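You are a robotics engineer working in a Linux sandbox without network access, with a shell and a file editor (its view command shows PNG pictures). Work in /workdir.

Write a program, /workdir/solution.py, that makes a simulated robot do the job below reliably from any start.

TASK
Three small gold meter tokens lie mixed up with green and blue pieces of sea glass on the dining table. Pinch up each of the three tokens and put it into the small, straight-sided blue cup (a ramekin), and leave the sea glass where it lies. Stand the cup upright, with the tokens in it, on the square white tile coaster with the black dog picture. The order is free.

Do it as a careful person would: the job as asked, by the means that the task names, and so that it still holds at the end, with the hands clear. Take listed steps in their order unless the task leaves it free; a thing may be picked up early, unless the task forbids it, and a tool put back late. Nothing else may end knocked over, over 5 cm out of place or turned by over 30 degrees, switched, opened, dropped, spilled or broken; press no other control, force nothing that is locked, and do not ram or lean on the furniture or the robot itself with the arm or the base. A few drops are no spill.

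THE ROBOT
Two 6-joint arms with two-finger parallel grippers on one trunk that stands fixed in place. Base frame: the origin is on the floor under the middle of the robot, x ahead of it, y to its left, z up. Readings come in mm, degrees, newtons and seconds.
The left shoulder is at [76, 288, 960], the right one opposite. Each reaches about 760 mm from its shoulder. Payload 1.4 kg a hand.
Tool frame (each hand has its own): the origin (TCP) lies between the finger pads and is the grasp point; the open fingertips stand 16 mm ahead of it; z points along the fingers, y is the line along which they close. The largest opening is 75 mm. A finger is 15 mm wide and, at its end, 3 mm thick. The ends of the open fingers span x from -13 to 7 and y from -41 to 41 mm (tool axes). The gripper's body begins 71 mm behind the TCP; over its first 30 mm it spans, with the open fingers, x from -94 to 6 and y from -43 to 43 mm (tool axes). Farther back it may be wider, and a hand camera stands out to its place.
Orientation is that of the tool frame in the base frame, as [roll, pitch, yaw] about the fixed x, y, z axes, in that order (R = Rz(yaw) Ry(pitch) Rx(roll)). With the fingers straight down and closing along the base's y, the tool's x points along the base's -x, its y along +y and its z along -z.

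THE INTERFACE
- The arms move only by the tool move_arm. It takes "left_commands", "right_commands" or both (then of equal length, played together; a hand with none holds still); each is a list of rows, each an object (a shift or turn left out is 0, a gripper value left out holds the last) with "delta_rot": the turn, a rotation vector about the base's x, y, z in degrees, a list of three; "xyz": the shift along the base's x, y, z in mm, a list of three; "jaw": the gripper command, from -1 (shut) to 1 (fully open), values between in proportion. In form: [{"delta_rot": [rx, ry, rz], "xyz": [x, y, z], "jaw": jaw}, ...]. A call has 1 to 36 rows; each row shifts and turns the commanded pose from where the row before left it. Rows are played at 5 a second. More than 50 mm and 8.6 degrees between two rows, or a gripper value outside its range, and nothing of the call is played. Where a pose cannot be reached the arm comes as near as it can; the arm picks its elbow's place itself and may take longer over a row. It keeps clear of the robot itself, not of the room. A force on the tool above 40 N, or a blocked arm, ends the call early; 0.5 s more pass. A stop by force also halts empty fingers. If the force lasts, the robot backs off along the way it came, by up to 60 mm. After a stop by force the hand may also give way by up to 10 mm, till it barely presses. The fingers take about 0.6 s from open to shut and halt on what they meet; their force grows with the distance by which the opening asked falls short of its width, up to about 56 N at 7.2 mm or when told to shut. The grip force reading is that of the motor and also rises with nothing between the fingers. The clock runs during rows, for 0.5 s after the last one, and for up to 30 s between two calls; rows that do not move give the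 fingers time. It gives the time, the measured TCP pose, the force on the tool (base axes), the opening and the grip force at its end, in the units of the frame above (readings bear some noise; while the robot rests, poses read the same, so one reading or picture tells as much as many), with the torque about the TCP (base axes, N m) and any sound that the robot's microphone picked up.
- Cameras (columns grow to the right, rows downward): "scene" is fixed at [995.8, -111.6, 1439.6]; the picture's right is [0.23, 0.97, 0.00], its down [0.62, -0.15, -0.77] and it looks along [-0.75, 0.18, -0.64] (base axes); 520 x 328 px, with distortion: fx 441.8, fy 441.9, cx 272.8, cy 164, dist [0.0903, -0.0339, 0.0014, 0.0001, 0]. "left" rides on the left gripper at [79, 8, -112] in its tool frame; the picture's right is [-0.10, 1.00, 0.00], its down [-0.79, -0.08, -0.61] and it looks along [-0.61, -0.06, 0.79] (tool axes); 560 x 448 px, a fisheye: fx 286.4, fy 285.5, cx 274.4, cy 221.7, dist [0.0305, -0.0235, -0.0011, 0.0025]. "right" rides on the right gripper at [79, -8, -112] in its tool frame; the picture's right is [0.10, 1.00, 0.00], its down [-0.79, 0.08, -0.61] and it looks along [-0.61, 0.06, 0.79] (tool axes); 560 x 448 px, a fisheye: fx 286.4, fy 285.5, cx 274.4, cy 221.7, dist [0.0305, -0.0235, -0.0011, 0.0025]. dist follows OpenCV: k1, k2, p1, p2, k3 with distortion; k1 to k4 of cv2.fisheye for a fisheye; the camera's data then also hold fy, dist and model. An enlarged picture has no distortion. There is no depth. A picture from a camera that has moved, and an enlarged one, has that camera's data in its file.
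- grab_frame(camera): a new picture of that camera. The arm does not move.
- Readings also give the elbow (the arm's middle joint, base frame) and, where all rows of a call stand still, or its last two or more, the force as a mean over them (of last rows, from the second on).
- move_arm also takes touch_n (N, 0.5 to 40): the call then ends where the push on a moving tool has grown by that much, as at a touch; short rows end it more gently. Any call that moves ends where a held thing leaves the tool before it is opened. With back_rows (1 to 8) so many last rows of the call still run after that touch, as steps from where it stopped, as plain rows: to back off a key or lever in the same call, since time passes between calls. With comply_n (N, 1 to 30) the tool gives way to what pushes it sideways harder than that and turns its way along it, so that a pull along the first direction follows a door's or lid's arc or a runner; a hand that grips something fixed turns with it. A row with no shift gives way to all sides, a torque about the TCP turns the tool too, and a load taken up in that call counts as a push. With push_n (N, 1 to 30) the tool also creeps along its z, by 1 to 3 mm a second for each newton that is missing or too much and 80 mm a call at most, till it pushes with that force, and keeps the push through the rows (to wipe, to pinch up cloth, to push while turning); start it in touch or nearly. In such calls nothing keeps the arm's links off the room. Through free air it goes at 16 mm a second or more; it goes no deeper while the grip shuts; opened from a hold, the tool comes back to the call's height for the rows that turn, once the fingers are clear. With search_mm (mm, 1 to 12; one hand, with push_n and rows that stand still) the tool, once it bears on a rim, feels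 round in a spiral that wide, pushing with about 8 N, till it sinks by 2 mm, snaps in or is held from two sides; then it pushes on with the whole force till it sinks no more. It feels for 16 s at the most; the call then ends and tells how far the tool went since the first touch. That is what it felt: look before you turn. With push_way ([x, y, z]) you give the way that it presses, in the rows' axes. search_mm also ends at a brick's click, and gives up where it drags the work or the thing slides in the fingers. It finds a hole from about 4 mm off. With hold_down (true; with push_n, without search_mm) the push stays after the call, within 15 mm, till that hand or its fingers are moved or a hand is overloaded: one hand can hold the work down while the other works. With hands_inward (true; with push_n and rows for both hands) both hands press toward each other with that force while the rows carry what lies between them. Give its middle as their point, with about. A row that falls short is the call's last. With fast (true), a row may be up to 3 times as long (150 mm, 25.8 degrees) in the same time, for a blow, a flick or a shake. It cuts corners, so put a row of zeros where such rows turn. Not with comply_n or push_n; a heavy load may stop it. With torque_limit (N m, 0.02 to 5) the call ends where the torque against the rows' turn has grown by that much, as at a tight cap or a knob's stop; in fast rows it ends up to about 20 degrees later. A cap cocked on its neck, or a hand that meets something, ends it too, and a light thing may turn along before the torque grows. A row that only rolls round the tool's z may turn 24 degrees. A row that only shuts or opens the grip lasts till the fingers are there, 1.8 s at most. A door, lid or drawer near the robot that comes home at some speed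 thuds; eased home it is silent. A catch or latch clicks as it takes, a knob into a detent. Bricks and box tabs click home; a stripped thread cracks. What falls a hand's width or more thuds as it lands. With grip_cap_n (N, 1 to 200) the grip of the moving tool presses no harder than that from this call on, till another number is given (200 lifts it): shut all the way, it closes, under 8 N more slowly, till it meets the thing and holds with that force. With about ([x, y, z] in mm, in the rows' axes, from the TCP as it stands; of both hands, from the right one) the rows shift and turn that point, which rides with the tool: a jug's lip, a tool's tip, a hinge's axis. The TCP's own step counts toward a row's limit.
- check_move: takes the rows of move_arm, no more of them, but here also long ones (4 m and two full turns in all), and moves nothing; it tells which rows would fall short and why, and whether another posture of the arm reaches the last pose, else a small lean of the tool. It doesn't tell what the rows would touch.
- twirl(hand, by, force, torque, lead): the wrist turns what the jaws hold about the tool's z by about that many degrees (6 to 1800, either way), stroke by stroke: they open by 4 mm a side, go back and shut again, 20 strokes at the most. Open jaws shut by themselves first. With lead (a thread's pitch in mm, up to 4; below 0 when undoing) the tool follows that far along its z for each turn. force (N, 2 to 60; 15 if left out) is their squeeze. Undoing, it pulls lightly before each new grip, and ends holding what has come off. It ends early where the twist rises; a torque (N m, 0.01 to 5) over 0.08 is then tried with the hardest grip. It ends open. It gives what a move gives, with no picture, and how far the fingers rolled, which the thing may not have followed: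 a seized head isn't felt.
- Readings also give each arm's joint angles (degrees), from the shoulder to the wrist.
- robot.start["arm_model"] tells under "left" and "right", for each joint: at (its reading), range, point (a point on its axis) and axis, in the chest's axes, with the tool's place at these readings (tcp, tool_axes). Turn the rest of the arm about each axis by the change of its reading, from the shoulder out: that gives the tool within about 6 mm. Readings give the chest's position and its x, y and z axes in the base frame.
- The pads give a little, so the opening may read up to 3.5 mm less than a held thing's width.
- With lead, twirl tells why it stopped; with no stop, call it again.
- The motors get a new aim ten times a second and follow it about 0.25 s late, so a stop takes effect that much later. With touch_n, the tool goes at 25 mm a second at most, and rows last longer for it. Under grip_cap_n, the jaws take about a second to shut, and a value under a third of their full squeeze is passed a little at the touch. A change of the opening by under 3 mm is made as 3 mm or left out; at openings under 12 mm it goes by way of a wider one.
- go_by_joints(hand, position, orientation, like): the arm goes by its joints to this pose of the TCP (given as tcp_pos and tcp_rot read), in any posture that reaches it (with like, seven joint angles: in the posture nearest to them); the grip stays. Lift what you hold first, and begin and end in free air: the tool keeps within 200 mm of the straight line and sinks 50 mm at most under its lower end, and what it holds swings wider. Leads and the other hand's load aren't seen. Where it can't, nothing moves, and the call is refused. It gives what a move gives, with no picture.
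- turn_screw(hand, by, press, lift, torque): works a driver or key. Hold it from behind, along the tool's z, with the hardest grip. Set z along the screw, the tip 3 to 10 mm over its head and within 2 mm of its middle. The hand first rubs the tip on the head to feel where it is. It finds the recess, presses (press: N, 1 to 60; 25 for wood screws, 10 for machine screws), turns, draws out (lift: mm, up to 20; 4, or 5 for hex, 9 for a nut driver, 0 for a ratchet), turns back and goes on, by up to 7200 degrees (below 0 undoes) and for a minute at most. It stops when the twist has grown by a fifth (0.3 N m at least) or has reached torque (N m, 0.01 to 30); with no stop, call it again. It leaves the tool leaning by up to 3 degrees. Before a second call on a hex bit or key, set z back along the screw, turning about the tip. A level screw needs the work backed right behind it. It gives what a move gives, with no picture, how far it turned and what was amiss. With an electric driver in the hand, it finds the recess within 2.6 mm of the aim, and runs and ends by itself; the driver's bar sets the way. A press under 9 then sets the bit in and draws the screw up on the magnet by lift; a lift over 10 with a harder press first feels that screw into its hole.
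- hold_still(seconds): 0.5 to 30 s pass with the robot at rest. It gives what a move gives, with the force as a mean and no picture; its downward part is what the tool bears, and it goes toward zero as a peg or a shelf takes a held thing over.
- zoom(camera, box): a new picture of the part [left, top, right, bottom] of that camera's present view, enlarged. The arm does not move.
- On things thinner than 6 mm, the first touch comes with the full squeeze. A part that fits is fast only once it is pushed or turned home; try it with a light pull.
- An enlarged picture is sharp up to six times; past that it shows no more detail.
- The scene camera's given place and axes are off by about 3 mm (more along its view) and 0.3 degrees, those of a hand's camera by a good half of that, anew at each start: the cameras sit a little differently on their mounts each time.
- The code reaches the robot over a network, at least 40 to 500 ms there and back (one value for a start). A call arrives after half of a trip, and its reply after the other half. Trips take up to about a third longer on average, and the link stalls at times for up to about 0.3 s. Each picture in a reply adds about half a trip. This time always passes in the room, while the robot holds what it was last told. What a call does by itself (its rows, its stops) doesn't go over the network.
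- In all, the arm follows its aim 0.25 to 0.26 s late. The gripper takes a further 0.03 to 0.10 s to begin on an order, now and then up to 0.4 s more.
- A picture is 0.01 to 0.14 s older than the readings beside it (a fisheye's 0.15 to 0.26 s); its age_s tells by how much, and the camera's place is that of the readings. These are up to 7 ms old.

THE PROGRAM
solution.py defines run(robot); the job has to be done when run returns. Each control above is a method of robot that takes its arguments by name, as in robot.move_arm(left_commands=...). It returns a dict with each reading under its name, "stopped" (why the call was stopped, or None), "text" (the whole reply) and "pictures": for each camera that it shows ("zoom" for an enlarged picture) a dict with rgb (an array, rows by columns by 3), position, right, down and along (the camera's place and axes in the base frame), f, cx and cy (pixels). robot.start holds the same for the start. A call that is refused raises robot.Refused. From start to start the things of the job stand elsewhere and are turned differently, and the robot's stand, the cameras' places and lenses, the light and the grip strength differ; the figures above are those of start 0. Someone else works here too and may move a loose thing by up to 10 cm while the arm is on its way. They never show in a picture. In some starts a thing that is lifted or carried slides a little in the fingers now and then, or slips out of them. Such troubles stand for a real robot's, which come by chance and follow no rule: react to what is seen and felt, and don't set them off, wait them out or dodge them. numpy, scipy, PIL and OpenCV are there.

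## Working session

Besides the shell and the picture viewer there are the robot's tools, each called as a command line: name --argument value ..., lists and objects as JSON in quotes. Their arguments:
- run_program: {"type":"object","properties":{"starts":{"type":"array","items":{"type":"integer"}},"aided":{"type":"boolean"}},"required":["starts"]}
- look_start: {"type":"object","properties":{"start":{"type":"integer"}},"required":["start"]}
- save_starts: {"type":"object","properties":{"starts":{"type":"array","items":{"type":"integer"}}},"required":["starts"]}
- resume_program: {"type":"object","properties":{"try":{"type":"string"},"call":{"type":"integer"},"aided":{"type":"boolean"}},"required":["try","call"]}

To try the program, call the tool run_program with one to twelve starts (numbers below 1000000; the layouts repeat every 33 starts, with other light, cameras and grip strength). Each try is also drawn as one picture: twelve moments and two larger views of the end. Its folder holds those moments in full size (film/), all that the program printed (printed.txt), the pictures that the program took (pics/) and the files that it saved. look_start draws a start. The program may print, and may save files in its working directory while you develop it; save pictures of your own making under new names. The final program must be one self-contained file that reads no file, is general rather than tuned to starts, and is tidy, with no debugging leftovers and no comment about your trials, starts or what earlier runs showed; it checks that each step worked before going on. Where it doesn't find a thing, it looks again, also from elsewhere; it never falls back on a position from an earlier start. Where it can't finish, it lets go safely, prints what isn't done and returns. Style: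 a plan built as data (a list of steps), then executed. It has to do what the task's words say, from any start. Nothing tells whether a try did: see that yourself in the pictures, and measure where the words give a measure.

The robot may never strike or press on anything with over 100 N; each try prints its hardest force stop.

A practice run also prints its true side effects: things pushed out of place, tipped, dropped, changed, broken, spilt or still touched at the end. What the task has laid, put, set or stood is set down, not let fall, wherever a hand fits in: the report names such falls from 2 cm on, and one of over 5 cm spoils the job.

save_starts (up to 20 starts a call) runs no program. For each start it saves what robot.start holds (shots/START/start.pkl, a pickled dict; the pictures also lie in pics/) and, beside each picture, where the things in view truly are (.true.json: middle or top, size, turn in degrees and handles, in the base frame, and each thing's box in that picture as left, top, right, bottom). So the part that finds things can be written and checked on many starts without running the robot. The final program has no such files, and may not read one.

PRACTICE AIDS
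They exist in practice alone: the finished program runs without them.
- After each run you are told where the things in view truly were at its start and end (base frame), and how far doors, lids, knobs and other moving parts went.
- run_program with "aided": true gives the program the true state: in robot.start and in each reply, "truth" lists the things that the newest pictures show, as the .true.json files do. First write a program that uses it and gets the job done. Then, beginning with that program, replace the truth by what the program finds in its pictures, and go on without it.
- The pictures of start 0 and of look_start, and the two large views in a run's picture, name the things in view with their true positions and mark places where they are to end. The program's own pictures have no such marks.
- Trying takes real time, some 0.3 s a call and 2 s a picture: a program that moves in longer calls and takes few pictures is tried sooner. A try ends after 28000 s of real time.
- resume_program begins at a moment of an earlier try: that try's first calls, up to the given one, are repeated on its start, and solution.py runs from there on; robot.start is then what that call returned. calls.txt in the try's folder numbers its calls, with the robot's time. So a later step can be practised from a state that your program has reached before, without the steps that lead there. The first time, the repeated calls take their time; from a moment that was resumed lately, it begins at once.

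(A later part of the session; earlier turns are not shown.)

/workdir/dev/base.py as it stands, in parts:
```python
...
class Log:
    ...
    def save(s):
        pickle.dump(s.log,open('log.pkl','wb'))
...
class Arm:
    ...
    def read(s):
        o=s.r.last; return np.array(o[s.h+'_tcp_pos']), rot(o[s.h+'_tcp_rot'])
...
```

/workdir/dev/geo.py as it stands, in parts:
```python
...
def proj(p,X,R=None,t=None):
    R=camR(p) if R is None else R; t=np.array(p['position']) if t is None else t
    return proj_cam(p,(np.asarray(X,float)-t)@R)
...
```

run_program --starts '[0]' --aided true

```text
start 0: the program ran to its end; ended at 20 s after 22 calls; force stops 0; side effects: none; picture: runs/003_start0/film.png
truly, at the start (base frame, mm): meter token middle [362.0, 0.0, 751.0], turned -75.0 degrees; ramekin middle [447.0, -27.0, 771.0], turned 63.0 degrees; meter token middle [402.0, 43.0, 751.0], turned 176.0 degrees; meter token middle [562.0, 199.0, 751.0], turned -146.0 degrees; tile coaster middle [399.0, -183.0, 754.0], turned -111.0 degrees; sea glass middle [399.0, 160.0, 754.0], turned 180.0 degrees; sea glass middle [571.0, -30.0, 754.0], turned 180.0 degrees; sea glass middle [541.0, 110.0, 754.0], turned 180.0 degrees
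truly, at the end (base frame, mm): meter token middle [362.0, 0.0, 751.0], turned -75.0 degrees; ramekin middle [447.0, -27.0, 771.0], turned 63.0 degrees; meter token middle [402.0, 43.0, 751.0], turned 176.0 degrees; meter token middle [562.0, 199.0, 751.0], turned -146.0 degrees; tile coaster middle [399.0, -183.0, 754.0], turned -111.0 degrees; sea glass middle [399.0, 160.0, 754.0], turned 180.0 degrees; sea glass middle [541.0, 110.0, 754.0], turned 180.0 degrees; sea glass middle [571.0, -30.0, 754.0], turned 180.0 degrees; battery charger middle [730.0, 242.0, 765.0], turned -180.0 degrees; candle lid middle [750.0, -150.0, 852.0], turned 180.0 degrees; jar candle middle [750.0, -150.0, 800.0], turned 180.0 degrees
 754.0], 'size': [100.0, 100.0, 8.0], 'yaw': -111.0, 'tilt': 0, 'foot_top_z': [750.0, 758.0]}, {'name': 'sea glass', 'centre': [399.0, 160.0, 754.0], 'size': [23.0, 18.0, 7.0], 'yaw': 180.0, 'tilt': 0, 'foot_top_z': [750.0, 757.0]}, {'name': 'sea glass', 'centre': [541.0, 110.0, 754.0], 'size': [25.0, 21.0, 7.0], 'yaw': 180.0, 'tilt': 0, 'foot_top_z': [750.0, 757.0]}, {'name': 'sea glass', 'centre': [571.0, -30.0, 754.0], 'size': [25.0, 21.0, 7.0], 'yaw': 180.0, 'tilt': 0, 'foot_top_z': [750.0, 757.0]}, {'name': 'battery charger', 'centre': [730.0, 242.0, 765.0], 'size': [120.0, 95.0, 30.0], 'yaw': -180.0, 'tilt': 0, 'foot_top_z': [750.0, 780.0]}, {'name': 'candle lid', 'centre': [750.0, -150.0, 852.0], 'size': [98.0, 98.0, 20.0], 'yaw': 180.0, 'tilt': 0, 'foot_top_z': [842.0, 862.0]}, {'name': 'jar candle', 'centre': [750.0, -150.0, 800.0], 'size': [92.0, 92.0, 100.0], 'yaw': 180.0, 'tilt': 0, 'foot_top_z': [750.0, 850.0]}], 'pictures': {}}
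[{'name': 'meter token', 'centre': [362.0, 0.0, 751.0], 'size': [25.0, 24.0, 3.0], 'yaw': -75.0, 'tilt': 0, 'foot_top_z': [750.0, 753.0]}, {'name': 'ramekin', 'centre': [447.0, -27.0, 771.0], 'size': [86.0, 82.0, 42.0], 'yaw': 63.0, 'tilt': 0, 'foot_top_z': [750.0, 792.0]}, {'name': 'meter token', 'centre': [402.0, 43.0, 751.0], 'size': [25.0, 24.0, 3.0], 'yaw': 176.0, 'tilt': 0, 'foot_top_z': [750.0, 753.0]}, {'name': 'meter token', 'centre': [562.0, 199.0, 751.0], 'size': [25.0, 24.0, 3.0], 'yaw': -146.0, 'tilt': 0, 'foot_top_z': [750.0, 753.0]}, {'name': 'tile coaster', 'centre': [399.0, -183.0, 754.0], 'size': [100.0, 100.0, 8.0], 'yaw': -111.0, 'tilt': 0, 'foot_top_z': [750.0, 758.0]}, {'name': 'sea glass', 'centre': [399.0, 160.0, 754.0], 'size': [23.0, 18.0, 7.0], 'yaw': 180.0, 'tilt': 0, 'foot_top_z': [750.0, 757.0]}, {'name': 'sea glass', 'centre': [541.0, 110.0, 754.0], 'size': [25.0, 21.0, 7.0], 'yaw': 180.0, 'tilt': 0, 'foot_top_z': [750.0, 757.0]}, {'name': 'sea glass', 'centre': [571.0, -30.0, 754.0], 'size': [25.0, 21.0, 7.0], 'yaw': 180.0, 'tilt': 0, 'foot_top_z': [750.0, 757.0]}, {'name': 'battery charger', 'centre': [730.0, 242.0, 765.0], 'size': [120.0, 95.0, 30.0], 'yaw': -180.0, 'tilt': 0, 'foot_top_z': [750.0, 780.0]}, {'name': 'candle lid', 'centre': [750.0, -150.0, 852.0], 'size': [98.0, 98.0, 20.0], 'yaw': 180.0, 'tilt': 0, 'foot_top_z': [842.0, 862.0]}, {'name': 'jar candle', 'centre': [750.0, -150.0, 800.0], 'size': [92.0, 92.0, 100.0], 'yaw': 180.0, 'tilt': 0, 'foot_top_z': [750.0, 850.0]}]
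```

```bash
cd /workdir; ls runs runs/*/ runs/*/pics; cut -c1-700 runs/003_start0/printed.txt; cat runs/003_start0/calls.txt | cut -c1-200
```

```text
runs:
003_start0

runs/003_start0/:
calls.txt
film
film.png
log.pkl
pics
printed.txt
solution.py

runs/003_start0/pics:
000_left.json
000_left.png
000_right.json
000_right.png
000_scene.json
000_scene.png
001_zoom.json
001_zoom.png
002_zoom.json
002_zoom.png
003_zoom.json
003_zoom.png
006_left.json
006_left.png
010_zoom.json
010_zoom.png
['stopped', 'text', 'time', 'left_tcp_pos', 'left_tcp_rot', 'left_wrist_force', 'left_torque', 'left_width', 'left_finger_force', 'left_joint angles', 'left_elbow', 'right_tcp_pos', 'right_tcp_rot', 'right_wrist_force', 'right_torque', 'right_width', 'right_finger_force', 'right_joint angles', 'right_elbow', 'chest position', 'chest axes', 'truth', 'pictures', 'arm_model']
1.88 times; it has an f, cx and cy of its own
{'position': array([ 995.8, -111.6, 1439.6]), 'right': array([0.23, 0.97, 0.  ]), 'down': array([ 0.62, -0.15, -0.77]), 'along': array([-0.75,  0.18, -0.64]), 'f': 828.4, 'cx': 283.3, 'cy': 13.7, 'age_s': 0.015, 'rgb': (327, 520, 3)}
{'position': array([ 995.8, -111.6, 1439.6]), 'right': array([0.23, 0.97, 0.  ]), 'down': array([ 0.62, -0.15, -0.77]), 'along': array([-0.75,  0.18, -0.64]), 'f': 2645.4, 'cx': 255.7, 'cy': -215.1, 'age_s': 0.037, 'rgb': (327, 520, 3)}
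{'position': array([ 995.8, -111.6, 1439.6]), 'right': array([0.23, 0.97, 0.  ]), 'down': array([ 0.62, -0.15, -0.77]), 'along': array([-0.75,  0.18, -0.64]), 'f': 446.3, 'cx': 268.2, 'cy': 163.8, 'age_s': 0.015, 'rgb': (327, 520, 3)}
move [153.2 -15.9 -28.5] [ 0.2 -0.3 -0. ] None {} -> 2.2 [339.1, 105.5, 1010.6] [-179.9, -0.2, -179.7] F [-4.6, 2.1, -3.3] w 75.2 0.1 None []
time: 2.2
left_tcp_pos: [339.1, 105.5, 1010.6]
left_tcp_rot: [-179.9, -0.2, -179.7]
left_wrist_force: [-4.6, 2.1, -3.3]
left_torque: [0.02, 0.06, 0.01]
left_width: 75.2
left_finger_force: 0.1
left_joint angles: [30.9, 24.7, 0.0, 67.4, 88.0, 89.8, 31.2]
left_elbow: [172.1, 233.0, 1200.0]
left hand out of reach, approached as far as the arm can: row 3 (row 3: joint 4 at its end (1 is at the shoulder); short by 20.0 mm and 0.0 degrees)
right_tcp_pos: [308.6, -127.8, 983.7]
right_tcp_rot: [-179.8, 0.2, -179.8]
right_wrist_force: [0.0, -0.2, 0.1]
right_torque: [0.05, -0.02, 0.01]
right_width: 75.2
right_finger_force: 0.1
right_joint angles: [30.7, 14.8, 0.0, 87.0, 78.2, 90.3, 30.5]
right_elbow: [135.0, -255.0, 1215.0]
left joints allow a turn about the tool's z of: [20.0, -90.0]
chest position: [-0.0, -0.1, 960.0]
chest axes: [[1.0, 0.0, 0.0], [0.0, 1.0, 0.0], [0.0, 0.0, 1.0]]
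move [  60.9   -5.5 -110.6] [ 0.1 -0.2 -0.3] 0.1 {} -> 3.7 [402.9, 99.7, 906.0] [-179.3, 0.9, 179.9] F [-4.4, 0.4, -0.6] w 40.8 0.1 None []
taken ['stopped', 'text', 'taken', 'truth', 'pictures']
move [ -0.9 -56.7 -76. ] [0.7  0.9  0.11] None {} -> 5.3 [399.0, 45.0, 827.8] [179.6, -0.8, 179.9] F [-8.6, 6.0, 0.0] w 40.8 0.1 None []
move [0. 0. 0.] [0. 0. 0.] None {} -> 6.7 [399.0, 44.8, 828.0] [179.7, -0.7, 179.9] F [-4.3, 4.0, 0.6] w 40.8 0.1 None []
{'position': array([321.7,  52.5, 941.1]), 'right': array([0.1 , 0.99, 0.01]), 'down': array([ 0.79, -0.08,  0.6 ]), 'along': array([ 0.6 , -0.06, -0.8 ]), 'f': 739.0, 'cx': 262.8, 'cy': 343.4, 'age_s': 0.223, 'rgb': (560, 560, 3)}
move [  3.   -1.8 -28. ] [-0.3 -0.7  0.1] None {} -> 7.9 [405.7, 40.7, 800.4] [-179.7, 0.5, 179.9] F [5.6, -2.4, 0.5] w 40.8 0.0 None []
move [1. 0. 0.] [0. 0. 0.] None {} -> 8.9 [405.4, 40.9, 799.4] [-179.8, 0.4, 179.9] F [0.8, 0.8, 0.5] w 40.8 0.0 None []
move [1. 0. 0.] [0. 0. 0.] None {} -> 9.8 [405.8, 42.1, 799.0] [-179.9, 0.3, -180.0] F [-5.9, 2.5, 1.0] w 40.8 0.1 None []
move [1. 0. 0.] [0. 0. 0.] None {} -> 10.7 [406.8, 41.5, 798.1] [-179.9, 0.3, -180.0] F [-4.8, 2.8, 0.4] w 40.8 0.0 None []
move [ 0. -1.  0.] [0. 0. 0.] None {} -> 11.7 [407.3, 39.8, 798.7] [-179.8, 0.3, 179.9] F [1.5, -0.3, -0.7] w 40.8 0.1 None []
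move [ 0. -1.  0.] [0. 0. 0.] None {} -> 12.6 [407.6, 39.9, 797.9] [-179.9, 0.3, -180.0] F [-4.9, 3.2, 0.5] w 40.8 0.1 None []
move [ 0. -1.  0.] [0. 0. 0.] None {} -> 13.5 [407.8, 39.1, 798.1] [-179.8, 0.3, 179.9] F [-5.9, 4.2, 0.4] w 40.8 0.1 None []
move [ -5.8   3.9 -13.1] [0.2 0.3 0.1] None {} -> 14.4 [404.2, 43.0, 786.7] [-179.9, 0.1, -180.0] F [-6.2, 4.5, 0.8] w 40.8 0.0 None []
move [  0.   0. -40.] [0. 0. 0.] None {'touch_n': 5} -> 15.7 [401.3, 43.6, 780.1] [179.7, -0.4, 179.9] F [0.9, -0.2, -1.0] w 40.8 0.1 stopped in row 3 (left hand): the force on the tool changed by as much as was asked; the commanded pose now lies on the row's line, as far along as the tool got []
time: 15.7
left_tcp_pos: [401.3, 43.6, 780.1]
left_tcp_rot: [179.7, -0.4, 179.9]
left_wrist_force: [0.9, -0.2, -1.0]
left_torque: [-0.03, -0.01, 0.0]
left_width: 40.8
left_finger_force: 0.1
left_joint angles: [33.7, 53.5, 0.0, 72.9, 54.1, 90.0, 33.6]
left_elbow: [252.9, 171.1, 1117.2]
right_tcp_pos: [308.6, -127.8, 983.7]
right_tcp_rot: [-179.8, 0.2, -179.8]
right_wrist_force: [0.5, 0.3, -0.2]
right_torque: [-0.02, 0.0, 0.0]
right_width: 75.2
right_finger_force: 0.1
right_joint angles: [30.7, 14.8, 0.0, 87.0, 78.2, 90.3, 30.5]
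right_elbow: [135.0, -255.0, 1215.0]
left joints allow a turn about the tool's z of: [160.0, -80.0]
chest position: [-0.0, -0.1, 960.0]
chest axes: [[1.0, 0.0, 0.0], [0.0, 1.0, 0.0], [0.0, 0.0, 1.0]]
stopped in row 3 (left hand): the force on the tool changed by as much as was asked; the commanded pose now lies on the row's line, as far along as the tool got
move [0. 0. 0.] [0. 0. 0.] None {} -> 17.0 [399.6, 44.7, 780.8] [179.2, -0.7, 179.9] F [-1.7, 1.1, -0.9] w 40.8 0.0 None []
move [0. 0. 0.] [0. 0. 0.] -1 {} -> 18.8 [399.8, 44.8, 780.8] [179.2, -0.7, 179.9] F [0.2, 0.4, -0.6] w 0.0 32.4 None []
move [ 0.  0. 60.] [0. 0. 0.] None {} -> 19.9 [400.4, 44.5, 837.5] [179.1, -1.0, -180.0] F [-0.2, 2.4, -2.3] w 0.0 31.9 None []
{'stopped': None, 'text': 'left hand would fall short: row 1 (row 1: joint 4 at its end (1 is at the shoulder); short by 134.0 mm and 0.0 degrees; no clear posture reaches the last pose from here)', 'left hand would fall short': 'row 1 (row 1: joint 4 at its end (1 is at the shoulder); short by 134.0 mm and 0.0 degrees; no clear posture reaches the last pose from here)', 'truth': [{'name': 'meter token', 'centre': [362.0, 0.0, 751.0], 'size': [25.0, 24.0, 3.0], 'yaw': -75.0, 'tilt': 0, 'foot_top_z': [750.0, 753.0]}, {'name': 'ramekin', 'centre': [447.0, -27.0, 771.0], 'size': [86.0, 82.0, 42.0], 'yaw': 63.0, 'tilt': 0, 'foot_top_z': [750.0, 792.0]}, {'name': 'meter token', 'centre': [402.0, 
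[{'name': 'meter token', 'centre': [362.0, 0.0, 751.0], 'size': [25.0, 24.0, 3.0], 'yaw': -75.0, 'tilt': 0, 'foot_top_z': [750.0, 753.0]}, {'name': 'ramekin', 'centre': [447.0, -27.0, 771.0], 'size': [86.0, 82.0, 42.0], 'yaw': 63.0, 'tilt': 0, 'foot_top_z': [750.0, 792.0]}, {'name': 'meter token', 'centre': [402.0, 43.0, 751.0], 'size': [25.0, 24.0, 3.0], 'yaw': 176.0, 'tilt': 0, 'foot_top_z': [750.0, 753.0]}, {'name': 'meter token', 'centre': [562.0, 199.0, 751.0], 'size': [25.0, 24.0, 3.0], 'yaw': -146.0, 'tilt': 0, 'foot_top_z': [750.0, 753.0]}, {'name': 'tile coaster', 'centre': [399.0, -183.0, 754.0], 'size': [100.0, 100.0, 8.0], 'yaw': -111.0, 'tilt': 0, 'foot_top_z': [750.0, 758.0]}, 
1 0.1 s zoom
2 0.5 s zoom
3 0.8 s zoom
4 2.2 s move_arm
5 3.7 s move_arm
6 3.9 s grab_frame
7 5.3 s move_arm
8 6.7 s move_arm
9 6.9 s zoom
10 7.9 s move_arm
11 8.9 s move_arm
12 9.8 s move_arm
13 10.7 s move_arm
14 11.7 s move_arm
15 12.6 s move_arm
16 13.5 s move_arm
17 14.4 s move_arm
18 15.7 s move_arm
19 17.0 s move_arm
20 18.8 s move_arm
21 19.9 s move_arm
22 20.1 s check_move
```

View /workdir/runs/003_start0/film.png

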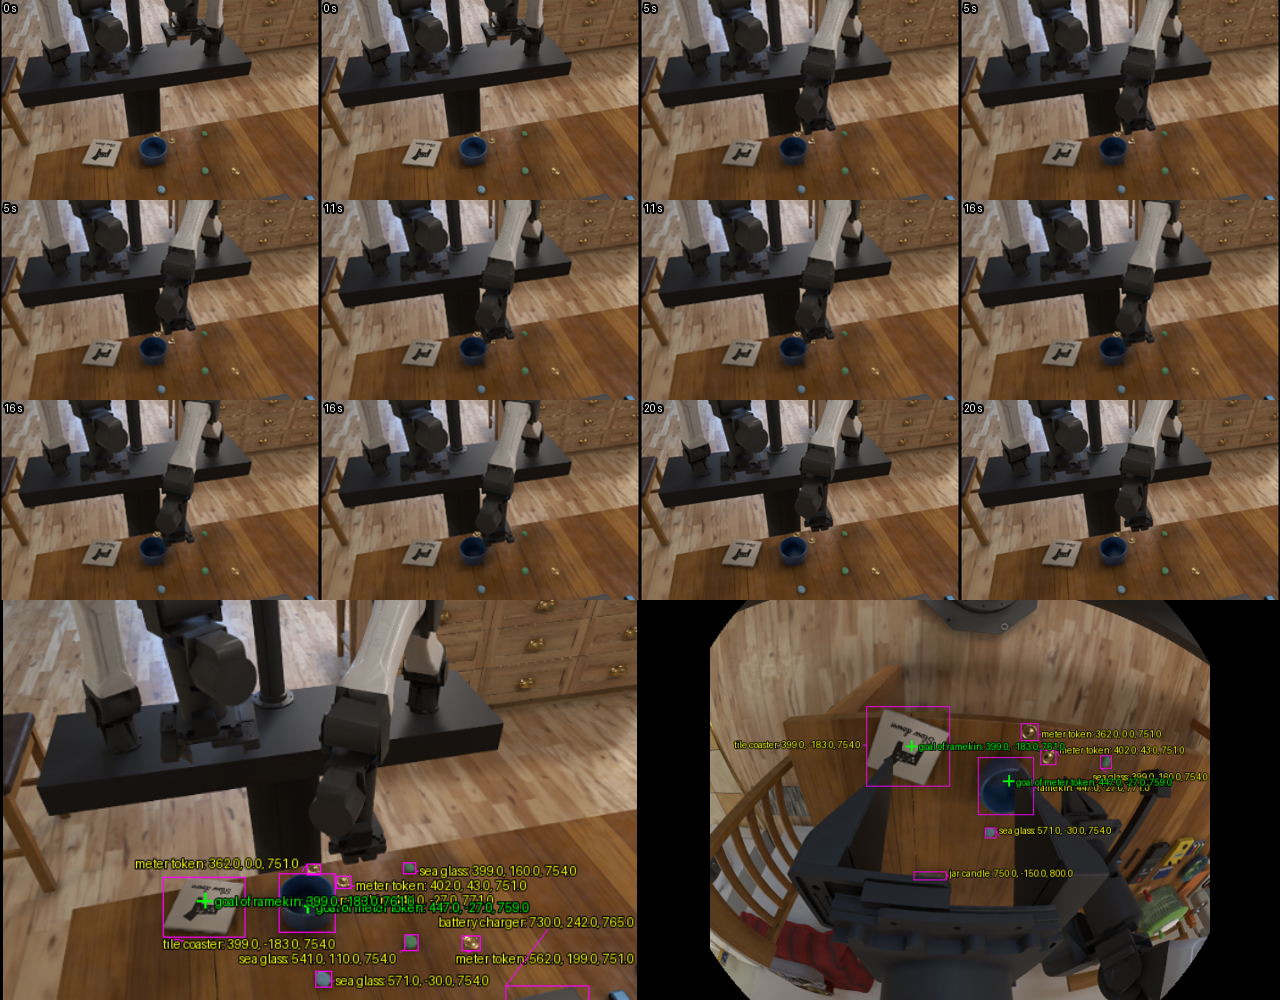

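```bash
cd /workdir; python3 - <<'E'
from PIL import Image
import numpy as np
d='runs/003_start0/pics/'
W=Image.new('RGB',(1700,1250))
W.paste(Image.open(d+'001_zoom.png').resize((832,523),Image.BICUBIC),(0,0))
W.paste(Image.open(d+'002_zoom.png').resize((832,523),Image.BICUBIC),(840,0))
W.paste(Image.open(d+'006_left.png').resize((896,717),Image.BICUBIC),(0,530))
W.paste(Image.open(d+'010_zoom.png').resize((717,717),Image.BICUBIC),(900,530))
W.save('/tmp/v.png')
E
```

```text
(no output)
```

View /tmp/v.png

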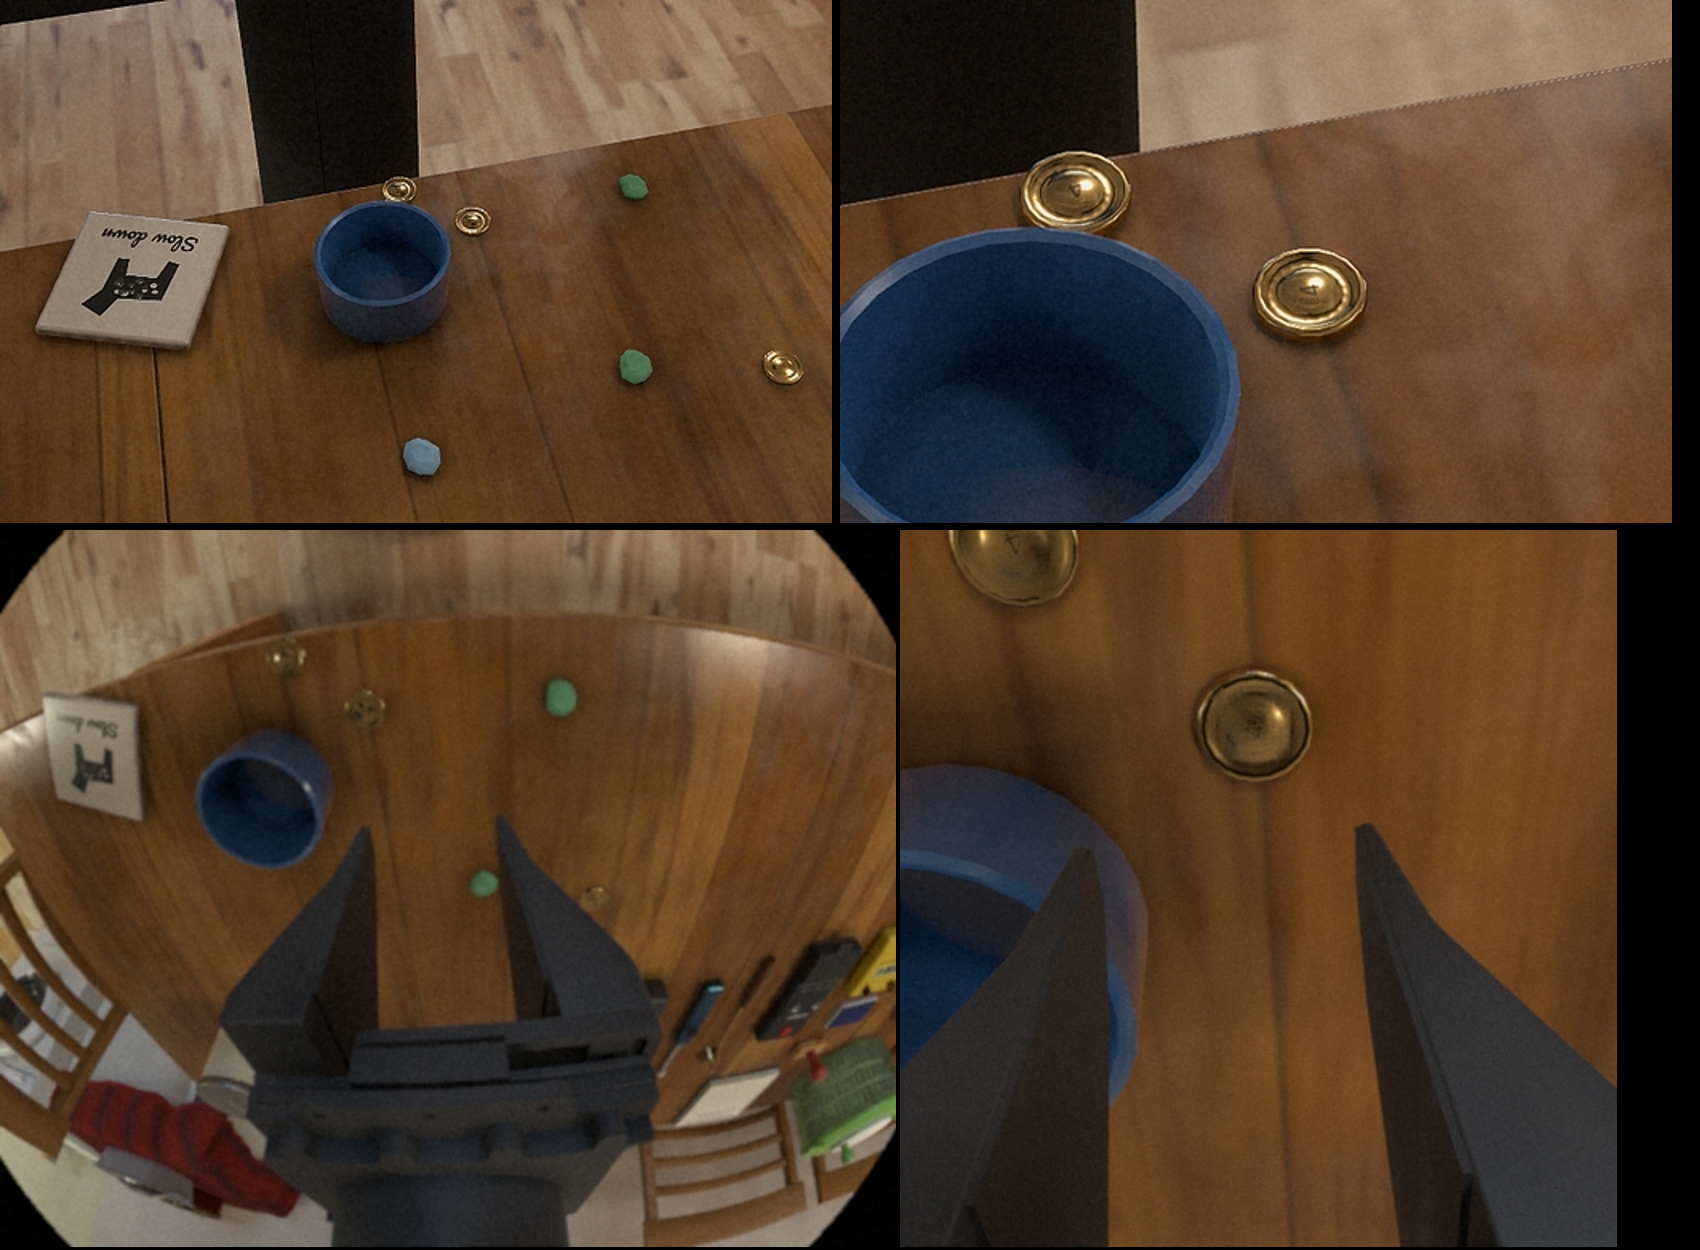

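```bash
cd /workdir; cat > /tmp/c.py <<'E'
import sys; sys.path.insert(0,'/workdir/dev')
from geo import *
from PIL import Image
log=pickle.load(open('runs/003_start0/log.pkl','rb'))
z=log[1][2]['pictures']['zoom']; h=log[6][2]['pictures']['left']; sc=log[0][2]['pictures']['scene']
xs=np.arange(300,700,1.); ys=np.arange(-300,400,1.)
G=np.stack(list(np.meshgrid(xs,ys,indexing='ij'))+[np.full((len(xs),len(ys)),750.)],-1)
def ortho(p):
    q=proj(p,G).astype(np.float32); return cv2.remap(p['rgb'],q[...,0],q[...,1],cv2.INTER_LINEAR)
def band(im):
    g=np.log(im.astype(np.float32).sum(2)+10)
    b=cv2.GaussianBlur(g,(0,0),1.5)-cv2.GaussianBlur(g,(0,0),8)
    return np.repeat(np.clip(128+b*1500,0,255).astype(np.uint8)[...,None],3,2)
ims=[ortho(p) for p in (z,sc,h)]
Image.fromarray(np.vstack([np.hstack([i,band(i)]) for i in ims])).save('/tmp/v.png')
print(log[6][2]['truth'])
E
python3 /tmp/c.py
```

```text
[{'name': 'meter token', 'centre': [362.0, 0.0, 751.0], 'size': [25.0, 24.0, 3.0], 'yaw': -75.0, 'tilt': 0, 'foot_top_z': [750.0, 753.0]}, {'name': 'ramekin', 'centre': [447.0, -27.0, 771.0], 'size': [86.0, 82.0, 42.0], 'yaw': 63.0, 'tilt': 0, 'foot_top_z': [750.0, 792.0]}, {'name': 'meter token', 'centre': [402.0, 43.0, 751.0], 'size': [25.0, 24.0, 3.0], 'yaw': 176.0, 'tilt': 0, 'foot_top_z': [750.0, 753.0]}, {'name': 'meter token', 'centre': [562.0, 199.0, 751.0], 'size': [25.0, 24.0, 3.0], 'yaw': -146.0, 'tilt': 0, 'foot_top_z': [750.0, 753.0]}, {'name': 'tile coaster', 'centre': [399.0, -183.0, 754.0], 'size': [100.0, 100.0, 8.0], 'yaw': -111.0, 'tilt': 0, 'foot_top_z': [750.0, 758.0]}, {'name': 'sea glass', 'centre': [399.0, 160.0, 754.0], 'size': [23.0, 18.0, 7.0], 'yaw': 180.0, 'tilt': 0, 'foot_top_z': [750.0, 757.0]}, {'name': 'sea glass', 'centre': [541.0, 110.0, 754.0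], 'size': [25.0, 21.0, 7.0], 'yaw': 180.0, 'tilt': 0, 'foot_top_z': [750.0, 757.0]}, {'name': 'sea glass', 'centre': [571.0, -30.0, 754.0], 'size': [25.0, 21.0, 7.0], 'yaw': 180.0, 'tilt': 0, 'foot_top_z': [750.0, 757.0]}, {'name': 'battery charger', 'centre': [730.0, 242.0, 765.0], 'size': [120.0, 95.0, 30.0], 'yaw': -180.0, 'tilt': 0, 'foot_top_z': [750.0, 780.0]}, {'name': 'candle lid', 'centre': [750.0, -150.0, 852.0], 'size': [98.0, 98.0, 20.0], 'yaw': 180.0, 'tilt': 0, 'foot_top_z': [842.0, 862.0]}, {'name': 'jar candle', 'centre': [750.0, -150.0, 800.0], 'size': [92.0, 92.0, 100.0], 'yaw': 180.0, 'tilt': 0, 'foot_top_z': [750.0, 850.0]}]
```

View /tmp/v.png

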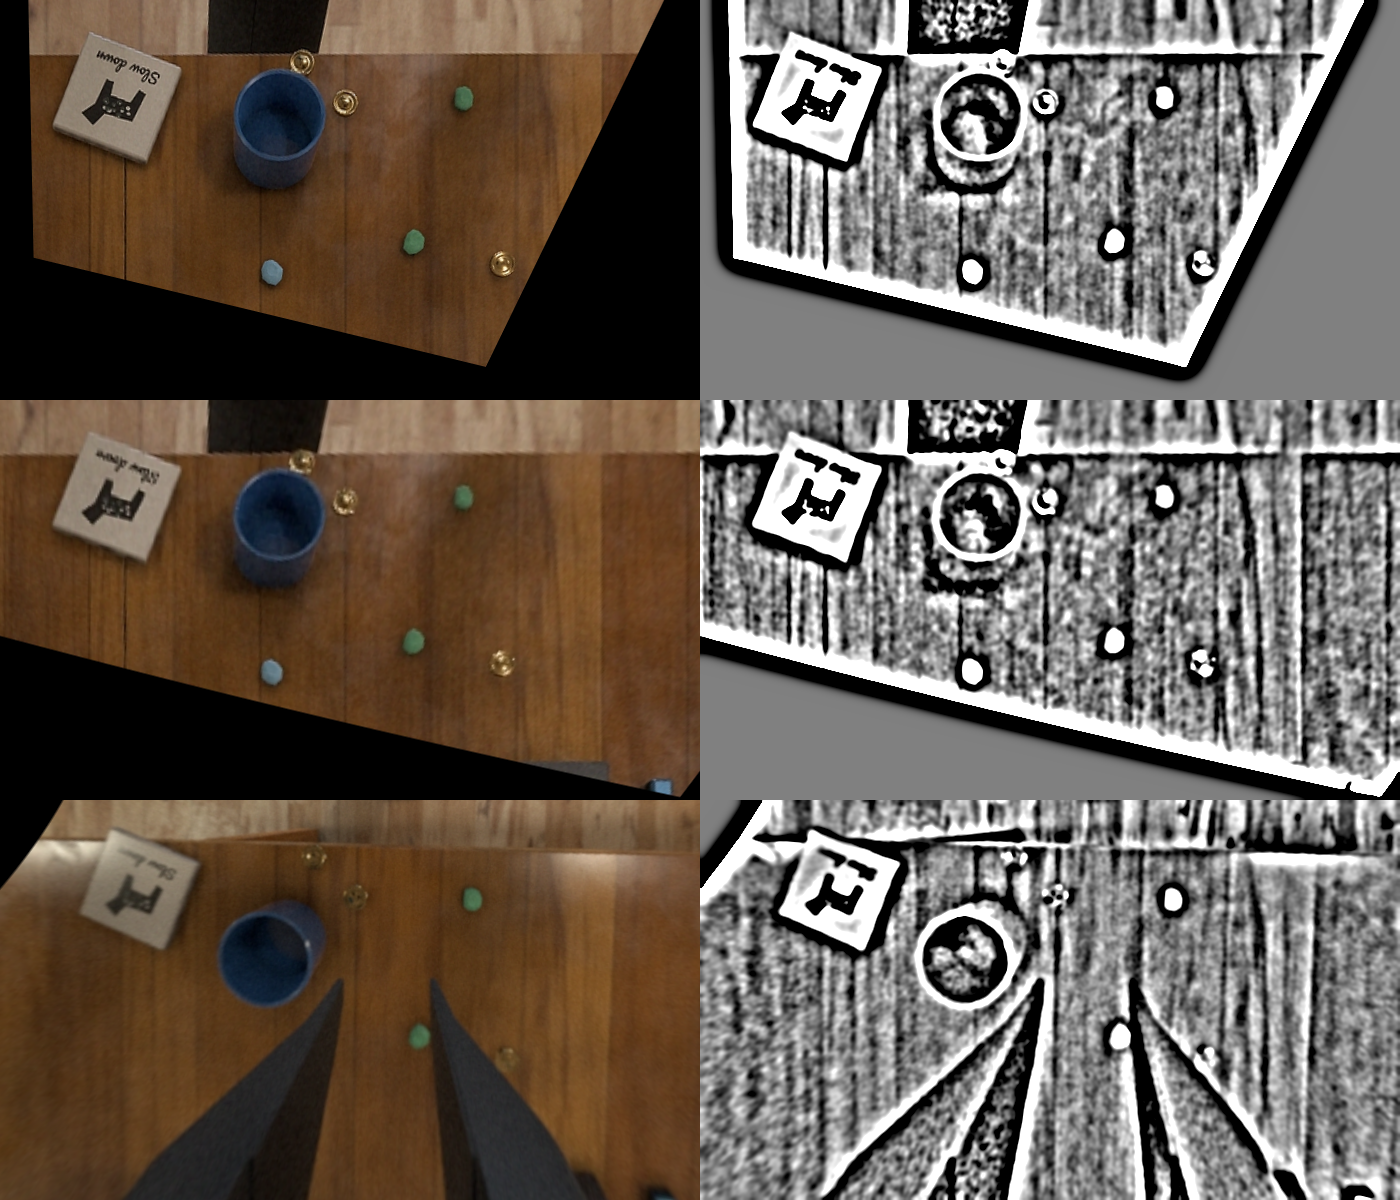

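```bash
cd /workdir; cat > dev/kin.py <<'E'
class Chain:
    def __init__(s,start,hand):
        m=start['arm_model'][hand]
        C=np.array(start['chest axes'],float).T; c=np.array(start['chest position'],float)
        s.use=[i for i,a in enumerate(m['axis']) if np.linalg.norm(a)>0.5]
        s.at=np.array(m['at'])[s.use]; s.range=np.array(m['range'])[s.use]
        s.pt=np.array(m['point'])[s.use]@C.T+c
        s.ax=np.array(m['axis'])[s.use]@C.T; s.ax/=np.linalg.norm(s.ax,axis=1)[:,None]
        s.tcp=C@m['tcp']+c; s.R=Ro.from_matrix(C@np.array(m['tool_axes']).T).as_matrix()
    def fk(s,q):
        R=np.eye(3); t=np.zeros(3); P=[];A=[]
        for a,p,d in zip(s.ax,s.pt,np.radians(q-s.at)):
            P.append(R@p+t); A.append(R@a)
            r=cv2.Rodrigues(a*d)[0]
            t=t+R@(p-r@p); R=R@r
        return R@s.tcp+t,R@s.R,np.array(P),np.array(A)
    def ik(s,p,R,q=None):
        q=np.array(s.at if q is None else q,float)
        for _ in range(40):
            t,M,P,A=s.fk(q)
            e=np.r_[p-t,200*cv2.Rodrigues(R@M.T)[0].ravel()]
            if np.abs(e).max()<0.2: return q,min((q-s.range[:,0]).min(),(s.range[:,1]-q).min())
            J=np.c_[np.cross(A,t-P),200*A].T
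            d=np.degrees(J.T@np.linalg.solve(J@J.T+25*np.eye(6),e))
            q+=d*min(1,20/np.abs(d).max())
        return q,-99
def tool(yaw,lean):
    return (Ro.from_euler('z',yaw,degrees=True)*Ro.from_euler('y',180-lean,degrees=True)).as_matrix()
E
cat > /tmp/c.py <<'E'
import sys; sys.path.insert(0,'/workdir/dev')
from geo import *
exec(open('/workdir/dev/kin.py').read())
np.set_printoptions(precision=1,suppress=True,linewidth=200)
log=pickle.load(open('runs/003_start0/log.pkl','rb'))
K={h:Chain(log[0][2],h) for h in('left','right')}
print(tool(0,20).round(2))
for n,k,o in log[::3]:
    if 'left_tcp_pos' in o:
        q=np.array(o['left_joint angles'])[K['left'].use]; t,M,P,A=K['left'].fk(q)
        print(t-o['left_tcp_pos'],(Ro.from_matrix(M)*Ro.from_euler('xyz',o['left_tcp_rot'],degrees=True).inv()).as_rotvec(degrees=True))
# reach along +x from the right arm's base
for z in (766,830,880):
  for yaw in (0,30,60,90):
    row=[]
    for lean in (-10,0,10,20,30,40):
        ok=[r for r in range(200,760,10) if K['right'].ik(np.array([60+r,-300,z]),tool(yaw,lean))[1]>2]
        row.append((lean,min(ok),max(ok)) if ok else None)
    print(z,yaw,row)
E
python3 /tmp/c.py
```

```text
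[[-0.9  0.   0.3]
 [ 0.   1.   0. ]
 [-0.3  0.  -0.9]]
[ 0.1 -0.1 -0.2] [ 0.1  0.  -0. ]
[-0.  -0.3  0. ] [-0.1  0.1 -0. ]
[-0.4 -0.  -0.5] [-0.   0.1 -0. ]
[-0.2 -0.6 -0.1] [-0.  0. -0.]
[-0.  -0.4  0.2] [-0. -0. -0.]
766 0 [(-10, 200, 440), (0, 200, 490), (10, 200, 530), (20, 200, 570), (30, 200, 610), (40, 240, 650)]
766 30 [(-10, 200, 450), (0, 200, 490), (10, 200, 530), (20, 200, 560), (30, 200, 600), (40, 210, 640)]
766 60 [(-10, 200, 480), (0, 200, 510), (10, 200, 530), (20, 200, 550), (30, 200, 570), (40, 200, 590)]
766 90 [(-10, 200, 520), (0, 200, 530), (10, 200, 530), (20, 200, 530), (30, 200, 520), (40, 200, 520)]
830 0 [(-10, 200, 430), (0, 200, 470), (10, 200, 520), (20, 200, 560), (30, 200, 600), (40, 200, 650)]
830 30 [(-10, 200, 440), (0, 200, 480), (10, 200, 520), (20, 200, 550), (30, 200, 590), (40, 200, 630)]
830 60 [(-10, 200, 470), (0, 200, 500), (10, 200, 520), (20, 200, 540), (30, 200, 560), (40, 200, 580)]
830 90 [(-10, 200, 510), (0, 200, 520), (10, 200, 520), (20, 200, 520), (30, 200, 510), (40, 200, 500)]
880 0 [(-10, 200, 400), (0, 200, 460), (10, 200, 500), (20, 200, 550), (30, 200, 590), (40, 200, 640)]
880 30 [(-10, 200, 410), (0, 200, 460), (10, 200, 500), (20, 200, 540), (30, 200, 580), (40, 200, 620)]
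880 60 [(-10, 200, 450), (0, 200, 480), (10, 200, 500), (20, 200, 530), (30, 200, 550), (40, 200, 570)]
880 90 [(-10, 200, 500), (0, 200, 500), (10, 200, 500), (20, 200, 500), (30, 200, 490), (40, 200, 480)]
```

```bash
cd /workdir; cat > dev/base.py <<'E'
import numpy as np, pickle, time, cv2
from scipy.spatial.transform import Rotation as Ro
np.set_printoptions(precision=1,suppress=True,linewidth=200)
class Log:
    def __init__(s,robot):
        s.r=robot; s.log=[('start',{},robot.start)]; s.last=robot.start; s.start=robot.start; s.Refused=robot.Refused
    def __getattr__(s,n):
        f=getattr(s.r,n)
        def g(**k):
            out=f(**k); s.log.append((n,k,out))
            if 'left_tcp_pos' in out: s.last=out
            return out
        return g
    def save(s):
        pickle.dump(s.log,open('log.pkl','wb'))
def rot(rpy): return Ro.from_euler('xyz',rpy,degrees=True)
def tl(yaw,lean): return Ro.from_euler('z',yaw,degrees=True)*Ro.from_euler('y',180-lean,degrees=True)
class Arm:
    def __init__(s,r,h):
        s.r=r; s.h=h; s.p=np.array(r.start[h+'_tcp_pos']); s.R=rot(r.start[h+'_tcp_rot'])
    def read(s):
        o=s.r.last; return np.array(o[s.h+'_tcp_pos']), rot(o[s.h+'_tcp_rot'])
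    def rel(s,d,w=(0,0,0),jaw=None,step=40,still=0,**k):
        d=np.array(d,float); w=np.array(w,float)
        n=int(max(1,np.ceil(np.linalg.norm(d)/step),np.ceil(np.linalg.norm(w)/8)))
        row={'xyz':(d/n).tolist(),'delta_rot':(w/n).tolist()}
        if jaw is not None: row['jaw']=jaw
        o=s.r.move_arm(**{s.h+'_commands':[row]*n+[{}]*still},**k)
        h=s.h
        s.p=s.p+d; s.R=Ro.from_rotvec(w,degrees=True)*s.R
        p,R=s.read()
        print(len(s.r.log)-1,h[0],d,w,jaw,k,'cmd',s.p,'err',p-s.p,(R*s.R.inv()).as_rotvec(degrees=True),'F',o[h+'_wrist_force'],'w',o[h+'_width'],o[h+'_finger_force'],o['stopped'],[v for kk,v in o.items() if 'reach' in kk])
        if o['stopped'] or any('reach' in kk for kk in o): s.p,s.R=p,R
        return o
    def to(s,p,R=None,**k):
        R=s.R if R is None else R
        return s.rel(np.array(p)-s.p,(R*s.R.inv()).as_rotvec(degrees=True),**k)
def scene_box(r,X,half):
    p=r.start['pictures']['scene']; d=np.array(X)-p['position']
    z=d@p['along']; u=p['cx']+p['f']*(d@p['right'])/z; v=p['cy']+p['f']*(d@p['down'])/z; h=half*p['f']/z
    return [int(max(0,u-h*1.58)),int(max(0,v-h)),int(min(520,u+h*1.58)),int(min(328,v+h))]
E
cat > dev/exp2.py <<'E'
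def run(robot):
    r=Log(robot)
    try: go(r)
    finally: r.save()
def go(r):
    L=Arm(r,'left'); Rr=Arm(r,'right')
    Rr.to([250,-420,1000],tl(0,0))
    L.to([250,420,1000],tl(0,0))
    for X in ([430,-200,750],[450,0,750],[450,200,750]): r.zoom(camera='scene',box=scene_box(r,X,120))
    L.to([400,200,900],tl(-20,10))
    for yaw,lean,jaw in ((0,0,1),(0,0,-0.3),(80,0,-0.3),(-90,0,-0.3),(-90,0,-1),(80,-30,1)):
        L.to([400,200,860],tl(yaw,lean),jaw=jaw,still=2)
        r.zoom(camera='scene',box=scene_box(r,[400,200,920],110))
        r.grab_frame(camera='left')
    L.to([420,250,850],tl(0,0),jaw=0,still=2)
    for jaw in (1,0.5,0,-0.5,-1):
        L.rel([0,0,0],jaw=jaw); r.zoom(camera='left',box=[170,130,380,260])
    L.rel([0,0,0],jaw=0)
    for d in ([10,0,0],[10,0,0],[-10,0,0],[-10,0,0],[0,10,0],[0,10,0],[0,-10,0],[0,-10,0],[0,0,10],[0,0,10],[0,0,-10],[0,0,-10]):
        L.rel(d); r.grab_frame(camera='left')
    L.to([420,250,800]); r.grab_frame(camera='left')
    L.to([420,250,785],step=5); r.grab_frame(camera='left')
    for i in range(12):
        o=L.rel([0,0,-3],still=2); r.grab_frame(camera='left')
        if o['left_wrist_force'][2]>25: break
    L.to([420,250,800]); r.grab_frame(camera='left')
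E
cat dev/base.py dev/exp2.py > solution.py
```

```text
(no output)
```

run_program --starts '[9]' --aided true

```text
start 9: the program ran to its end; ended at 72 s after 90 calls; force stops 0; side effects: none; picture: runs/004_start9/film.png
truly, at the start (base frame, mm): meter token middle [330.0, 14.0, 751.0], turned 77.0 degrees; ramekin middle [421.0, -85.0, 771.0], turned -21.0 degrees; meter token middle [333.0, 69.0, 751.0], turned -180.0 degrees; meter token middle [466.0, 165.0, 751.0], turned -75.0 degrees; tile coaster middle [373.0, -267.0, 754.0], turned 133.0 degrees; sea glass middle [349.0, 160.0, 754.0], turned 180.0 degrees; sea glass middle [491.0, 110.0, 754.0], turned 180.0 degrees; sea glass middle [521.0, -30.0, 754.0], turned 180.0 degrees; candle lid middle [700.0, -150.0, 852.0], turned 180.0 degrees; jar candle middle [700.0, -150.0, 800.0], turned 180.0 degrees; battery charger middle [680.0, 242.0, 765.0], turned -180.0 degrees
truly, at the end (base frame, mm): meter token middle [330.0, 14.0, 751.0], turned 77.0 degrees; ramekin middle [421.0, -85.0, 771.0], turned -21.0 degrees; meter token middle [333.0, 69.0, 751.0], turned -180.0 degrees; meter token middle [466.0, 165.0, 751.0], turned -75.0 degrees; tile coaster middle [373.0, -267.0, 754.0], turned 133.0 degrees; sea glass middle [349.0, 160.0, 754.0], turned 180.0 degrees; sea glass middle [491.0, 110.0, 754.0], turned 180.0 degrees; battery charger middle [680.0, 242.0, 765.0], turned -180.0 degrees; front charger bay middle [688.0, 267.0, 786.0], slid to -0.0 (shut 0.0, open 0.0); back charger bay middle [688.0, 225.0, 786.0], slid to -0.0 (shut 0.0, open 0.0); arc lighter middle [733.0, 350.0, 757.0], turned -90.0 degrees; sea glass middle [521.0, -30.0,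 754.0], turned 180.0 degrees; remote control battery flap middle [602.0, 500.0, 768.0], turned to -0.0 degrees (shut 0.0, open 125.0); candle snuffer middle [708.0, 410.0, 766.0], turned -90.0 degrees; remote control channel up button middle [681.0, 482.0, 772.0], slid to -0.0 (shut 0.0, open 2.0); remote control middle [673.0, 500.0, 760.0], turned -90.0 degrees
truly, parts that move: remote control battery flap turns from 0 (shut) to 125 (open) degrees: -0 at the start, -0 to -0 on the way, -0 at the end; front charger bay slides from 0 (shut) to 0 (open) mm: -0 at the start, -0 to -0 on the way, -0 at the end; remote control channel up button slides from 0 (shut) to 2 (open) mm: -0 at the start, -0 to -0 on the way, -0 at the end; remote control channel down button slides from 0 (shut) to 2 (open) mm: -0 at the start, -0 to -0 on the way, -0 at the end; lighter switch slides from 0 (shut) to 10 (open) mm: 0 at the start, 0 to 0 on the way, 0 at the end; back charger bay slides from 0 (shut) to 0 (open) mm: -0 at the start, -0 to -0 on the way, -0 at the end
 1.1 -6.2] [-0.   1.1  0.1] F [-2.1, 1.1, -3.6] w 38.1 0.1 None []
55 l [ 0.  0. 10.] [0. 0. 0.] None {} cmd [420. 250. 870.] err [-2.3  0.7 -5.3] [-0.1  1.   0.1] F [5.6, 1.0, -2.7] w 38.1 0.1 None []
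57 l [  0.   0. -10.] [0. 0. 0.] None {} cmd [420. 250. 860.] err [1.3 0.6 1.6] [-0.2  0.1  0.1] F [3.4, -0.4, 1.0] w 38.1 0.0 None []
59 l [  0.   0. -10.] [0. 0. 0.] None {} cmd [420. 250. 850.] err [2.  0.4 4.3] [-0.2 -0.5  0.2] F [3.5, 0.8, 2.1] w 38.1 0.2 None []
61 l [  0.   0. -50.] [0. 0. 0.] None {} cmd [420. 250. 800.] err [ 2.4 -0.3  5.6] [-0.2 -0.5  0.2] F [-0.2, 0.1, 1.8] w 38.1 0.1 None []
63 l [  0.   0. -15.] [0. 0. 0.] None {} cmd [420. 250. 785.] err [ 2.6 -0.5  5.7] [-0.2 -0.5  0.2] F [1.0, 1.1, 1.7] w 38.1 0.0 None []
65 l [ 0.  0. -3.] [0. 0. 0.] None {} cmd [420. 250. 782.] err [ 2.4 -0.7  5.5] [-0.2 -0.4  0.2] F [-0.3, 0.6, 1.3] w 38.1 0.1 None []
67 l [ 0.  0. -3.] [0. 0. 0.] None {} cmd [420. 250. 779.] err [ 2.4 -0.6  5.3] [-0.2 -0.4  0.1] F [0.6, 0.9, 1.3] w 38.1 0.0 None []
69 l [ 0.  0. -3.] [0. 0. 0.] None {} cmd [420. 250. 776.] err [ 2.1 -0.5  5.6] [-0.2 -0.5  0.2] F [0.2, -0.5, 1.8] w 38.1 0.1 None []
71 l [ 0.  0. -3.] [0. 0. 0.] None {} cmd [420. 250. 773.] err [ 2.4 -0.5  5.6] [-0.2 -0.5  0.2] F [-0.2, 0.3, 2.3] w 38.1 0.1 None []
73 l [ 0.  0. -3.] [0. 0. 0.] None {} cmd [420. 250. 770.] err [ 2.2 -0.1  4.7] [-0.2 -0.3  0.2] F [-0.7, 0.0, 1.9] w 38.1 0.1 None []
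75 l [ 0.  0. -3.] [0. 0. 0.] None {} cmd [420. 250. 767.] err [ 2.6 -0.7  5. ] [-0.2 -0.5  0.2] F [0.0, 0.2, 1.4] w 38.1 0.1 None []
77 l [ 0.  0. -3.] [0. 0. 0.] None {} cmd [420. 250. 764.] err [ 2.4 -0.6  5.4] [-0.2 -0.4  0.2] F [-0.2, 0.6, 0.6] w 38.1 0.0 None []
79 l [ 0.  0. -3.] [0. 0. 0.] None {} cmd [420. 250. 761.] err [ 2.6 -0.7  5.3] [-0.2 -0.4  0.2] F [-0.4, -0.1, 1.3] w 38.1 0.0 None []
81 l [ 0.  0. -3.] [0. 0. 0.] None {} cmd [420. 250. 758.] err [ 2.7 -0.6  7.9] [-0.2 -0.5  0.2] F [0.4, 0.2, 3.5] w 38.1 0.0 None []
83 l [ 0.  0. -3.] [0. 0. 0.] None {} cmd [420. 250. 755.] err [ 2.7 -0.5 10.8] [-0.2 -0.5  0.2] F [-1.3, 0.0, 6.0] w 38.1 0.2 None []
85 l [ 0.  0. -3.] [0. 0. 0.] None {} cmd [420. 250. 752.] err [ 2.7 -0.7 13.6] [-0.2 -0.5  0.2] F [-1.7, 0.9, 6.4] w 38.1 0.0 None []
87 l [ 0.  0. -3.] [0. 0. 0.] None {} cmd [420. 250. 749.] err [ 2.7 -0.7 16.5] [-0.2 -0.5  0.2] F [-2.5, 0.9, 8.1] w 38.1 0.0 None []
89 l [ 0.  0. 51.] [0. 0. 0.] None {} cmd [420. 250. 800.] err [-4.7  0.1 -5.6] [-0.   1.1  0.1] F [-0.6, 0.7, -2.1] w 38.1 0.1 None []
```

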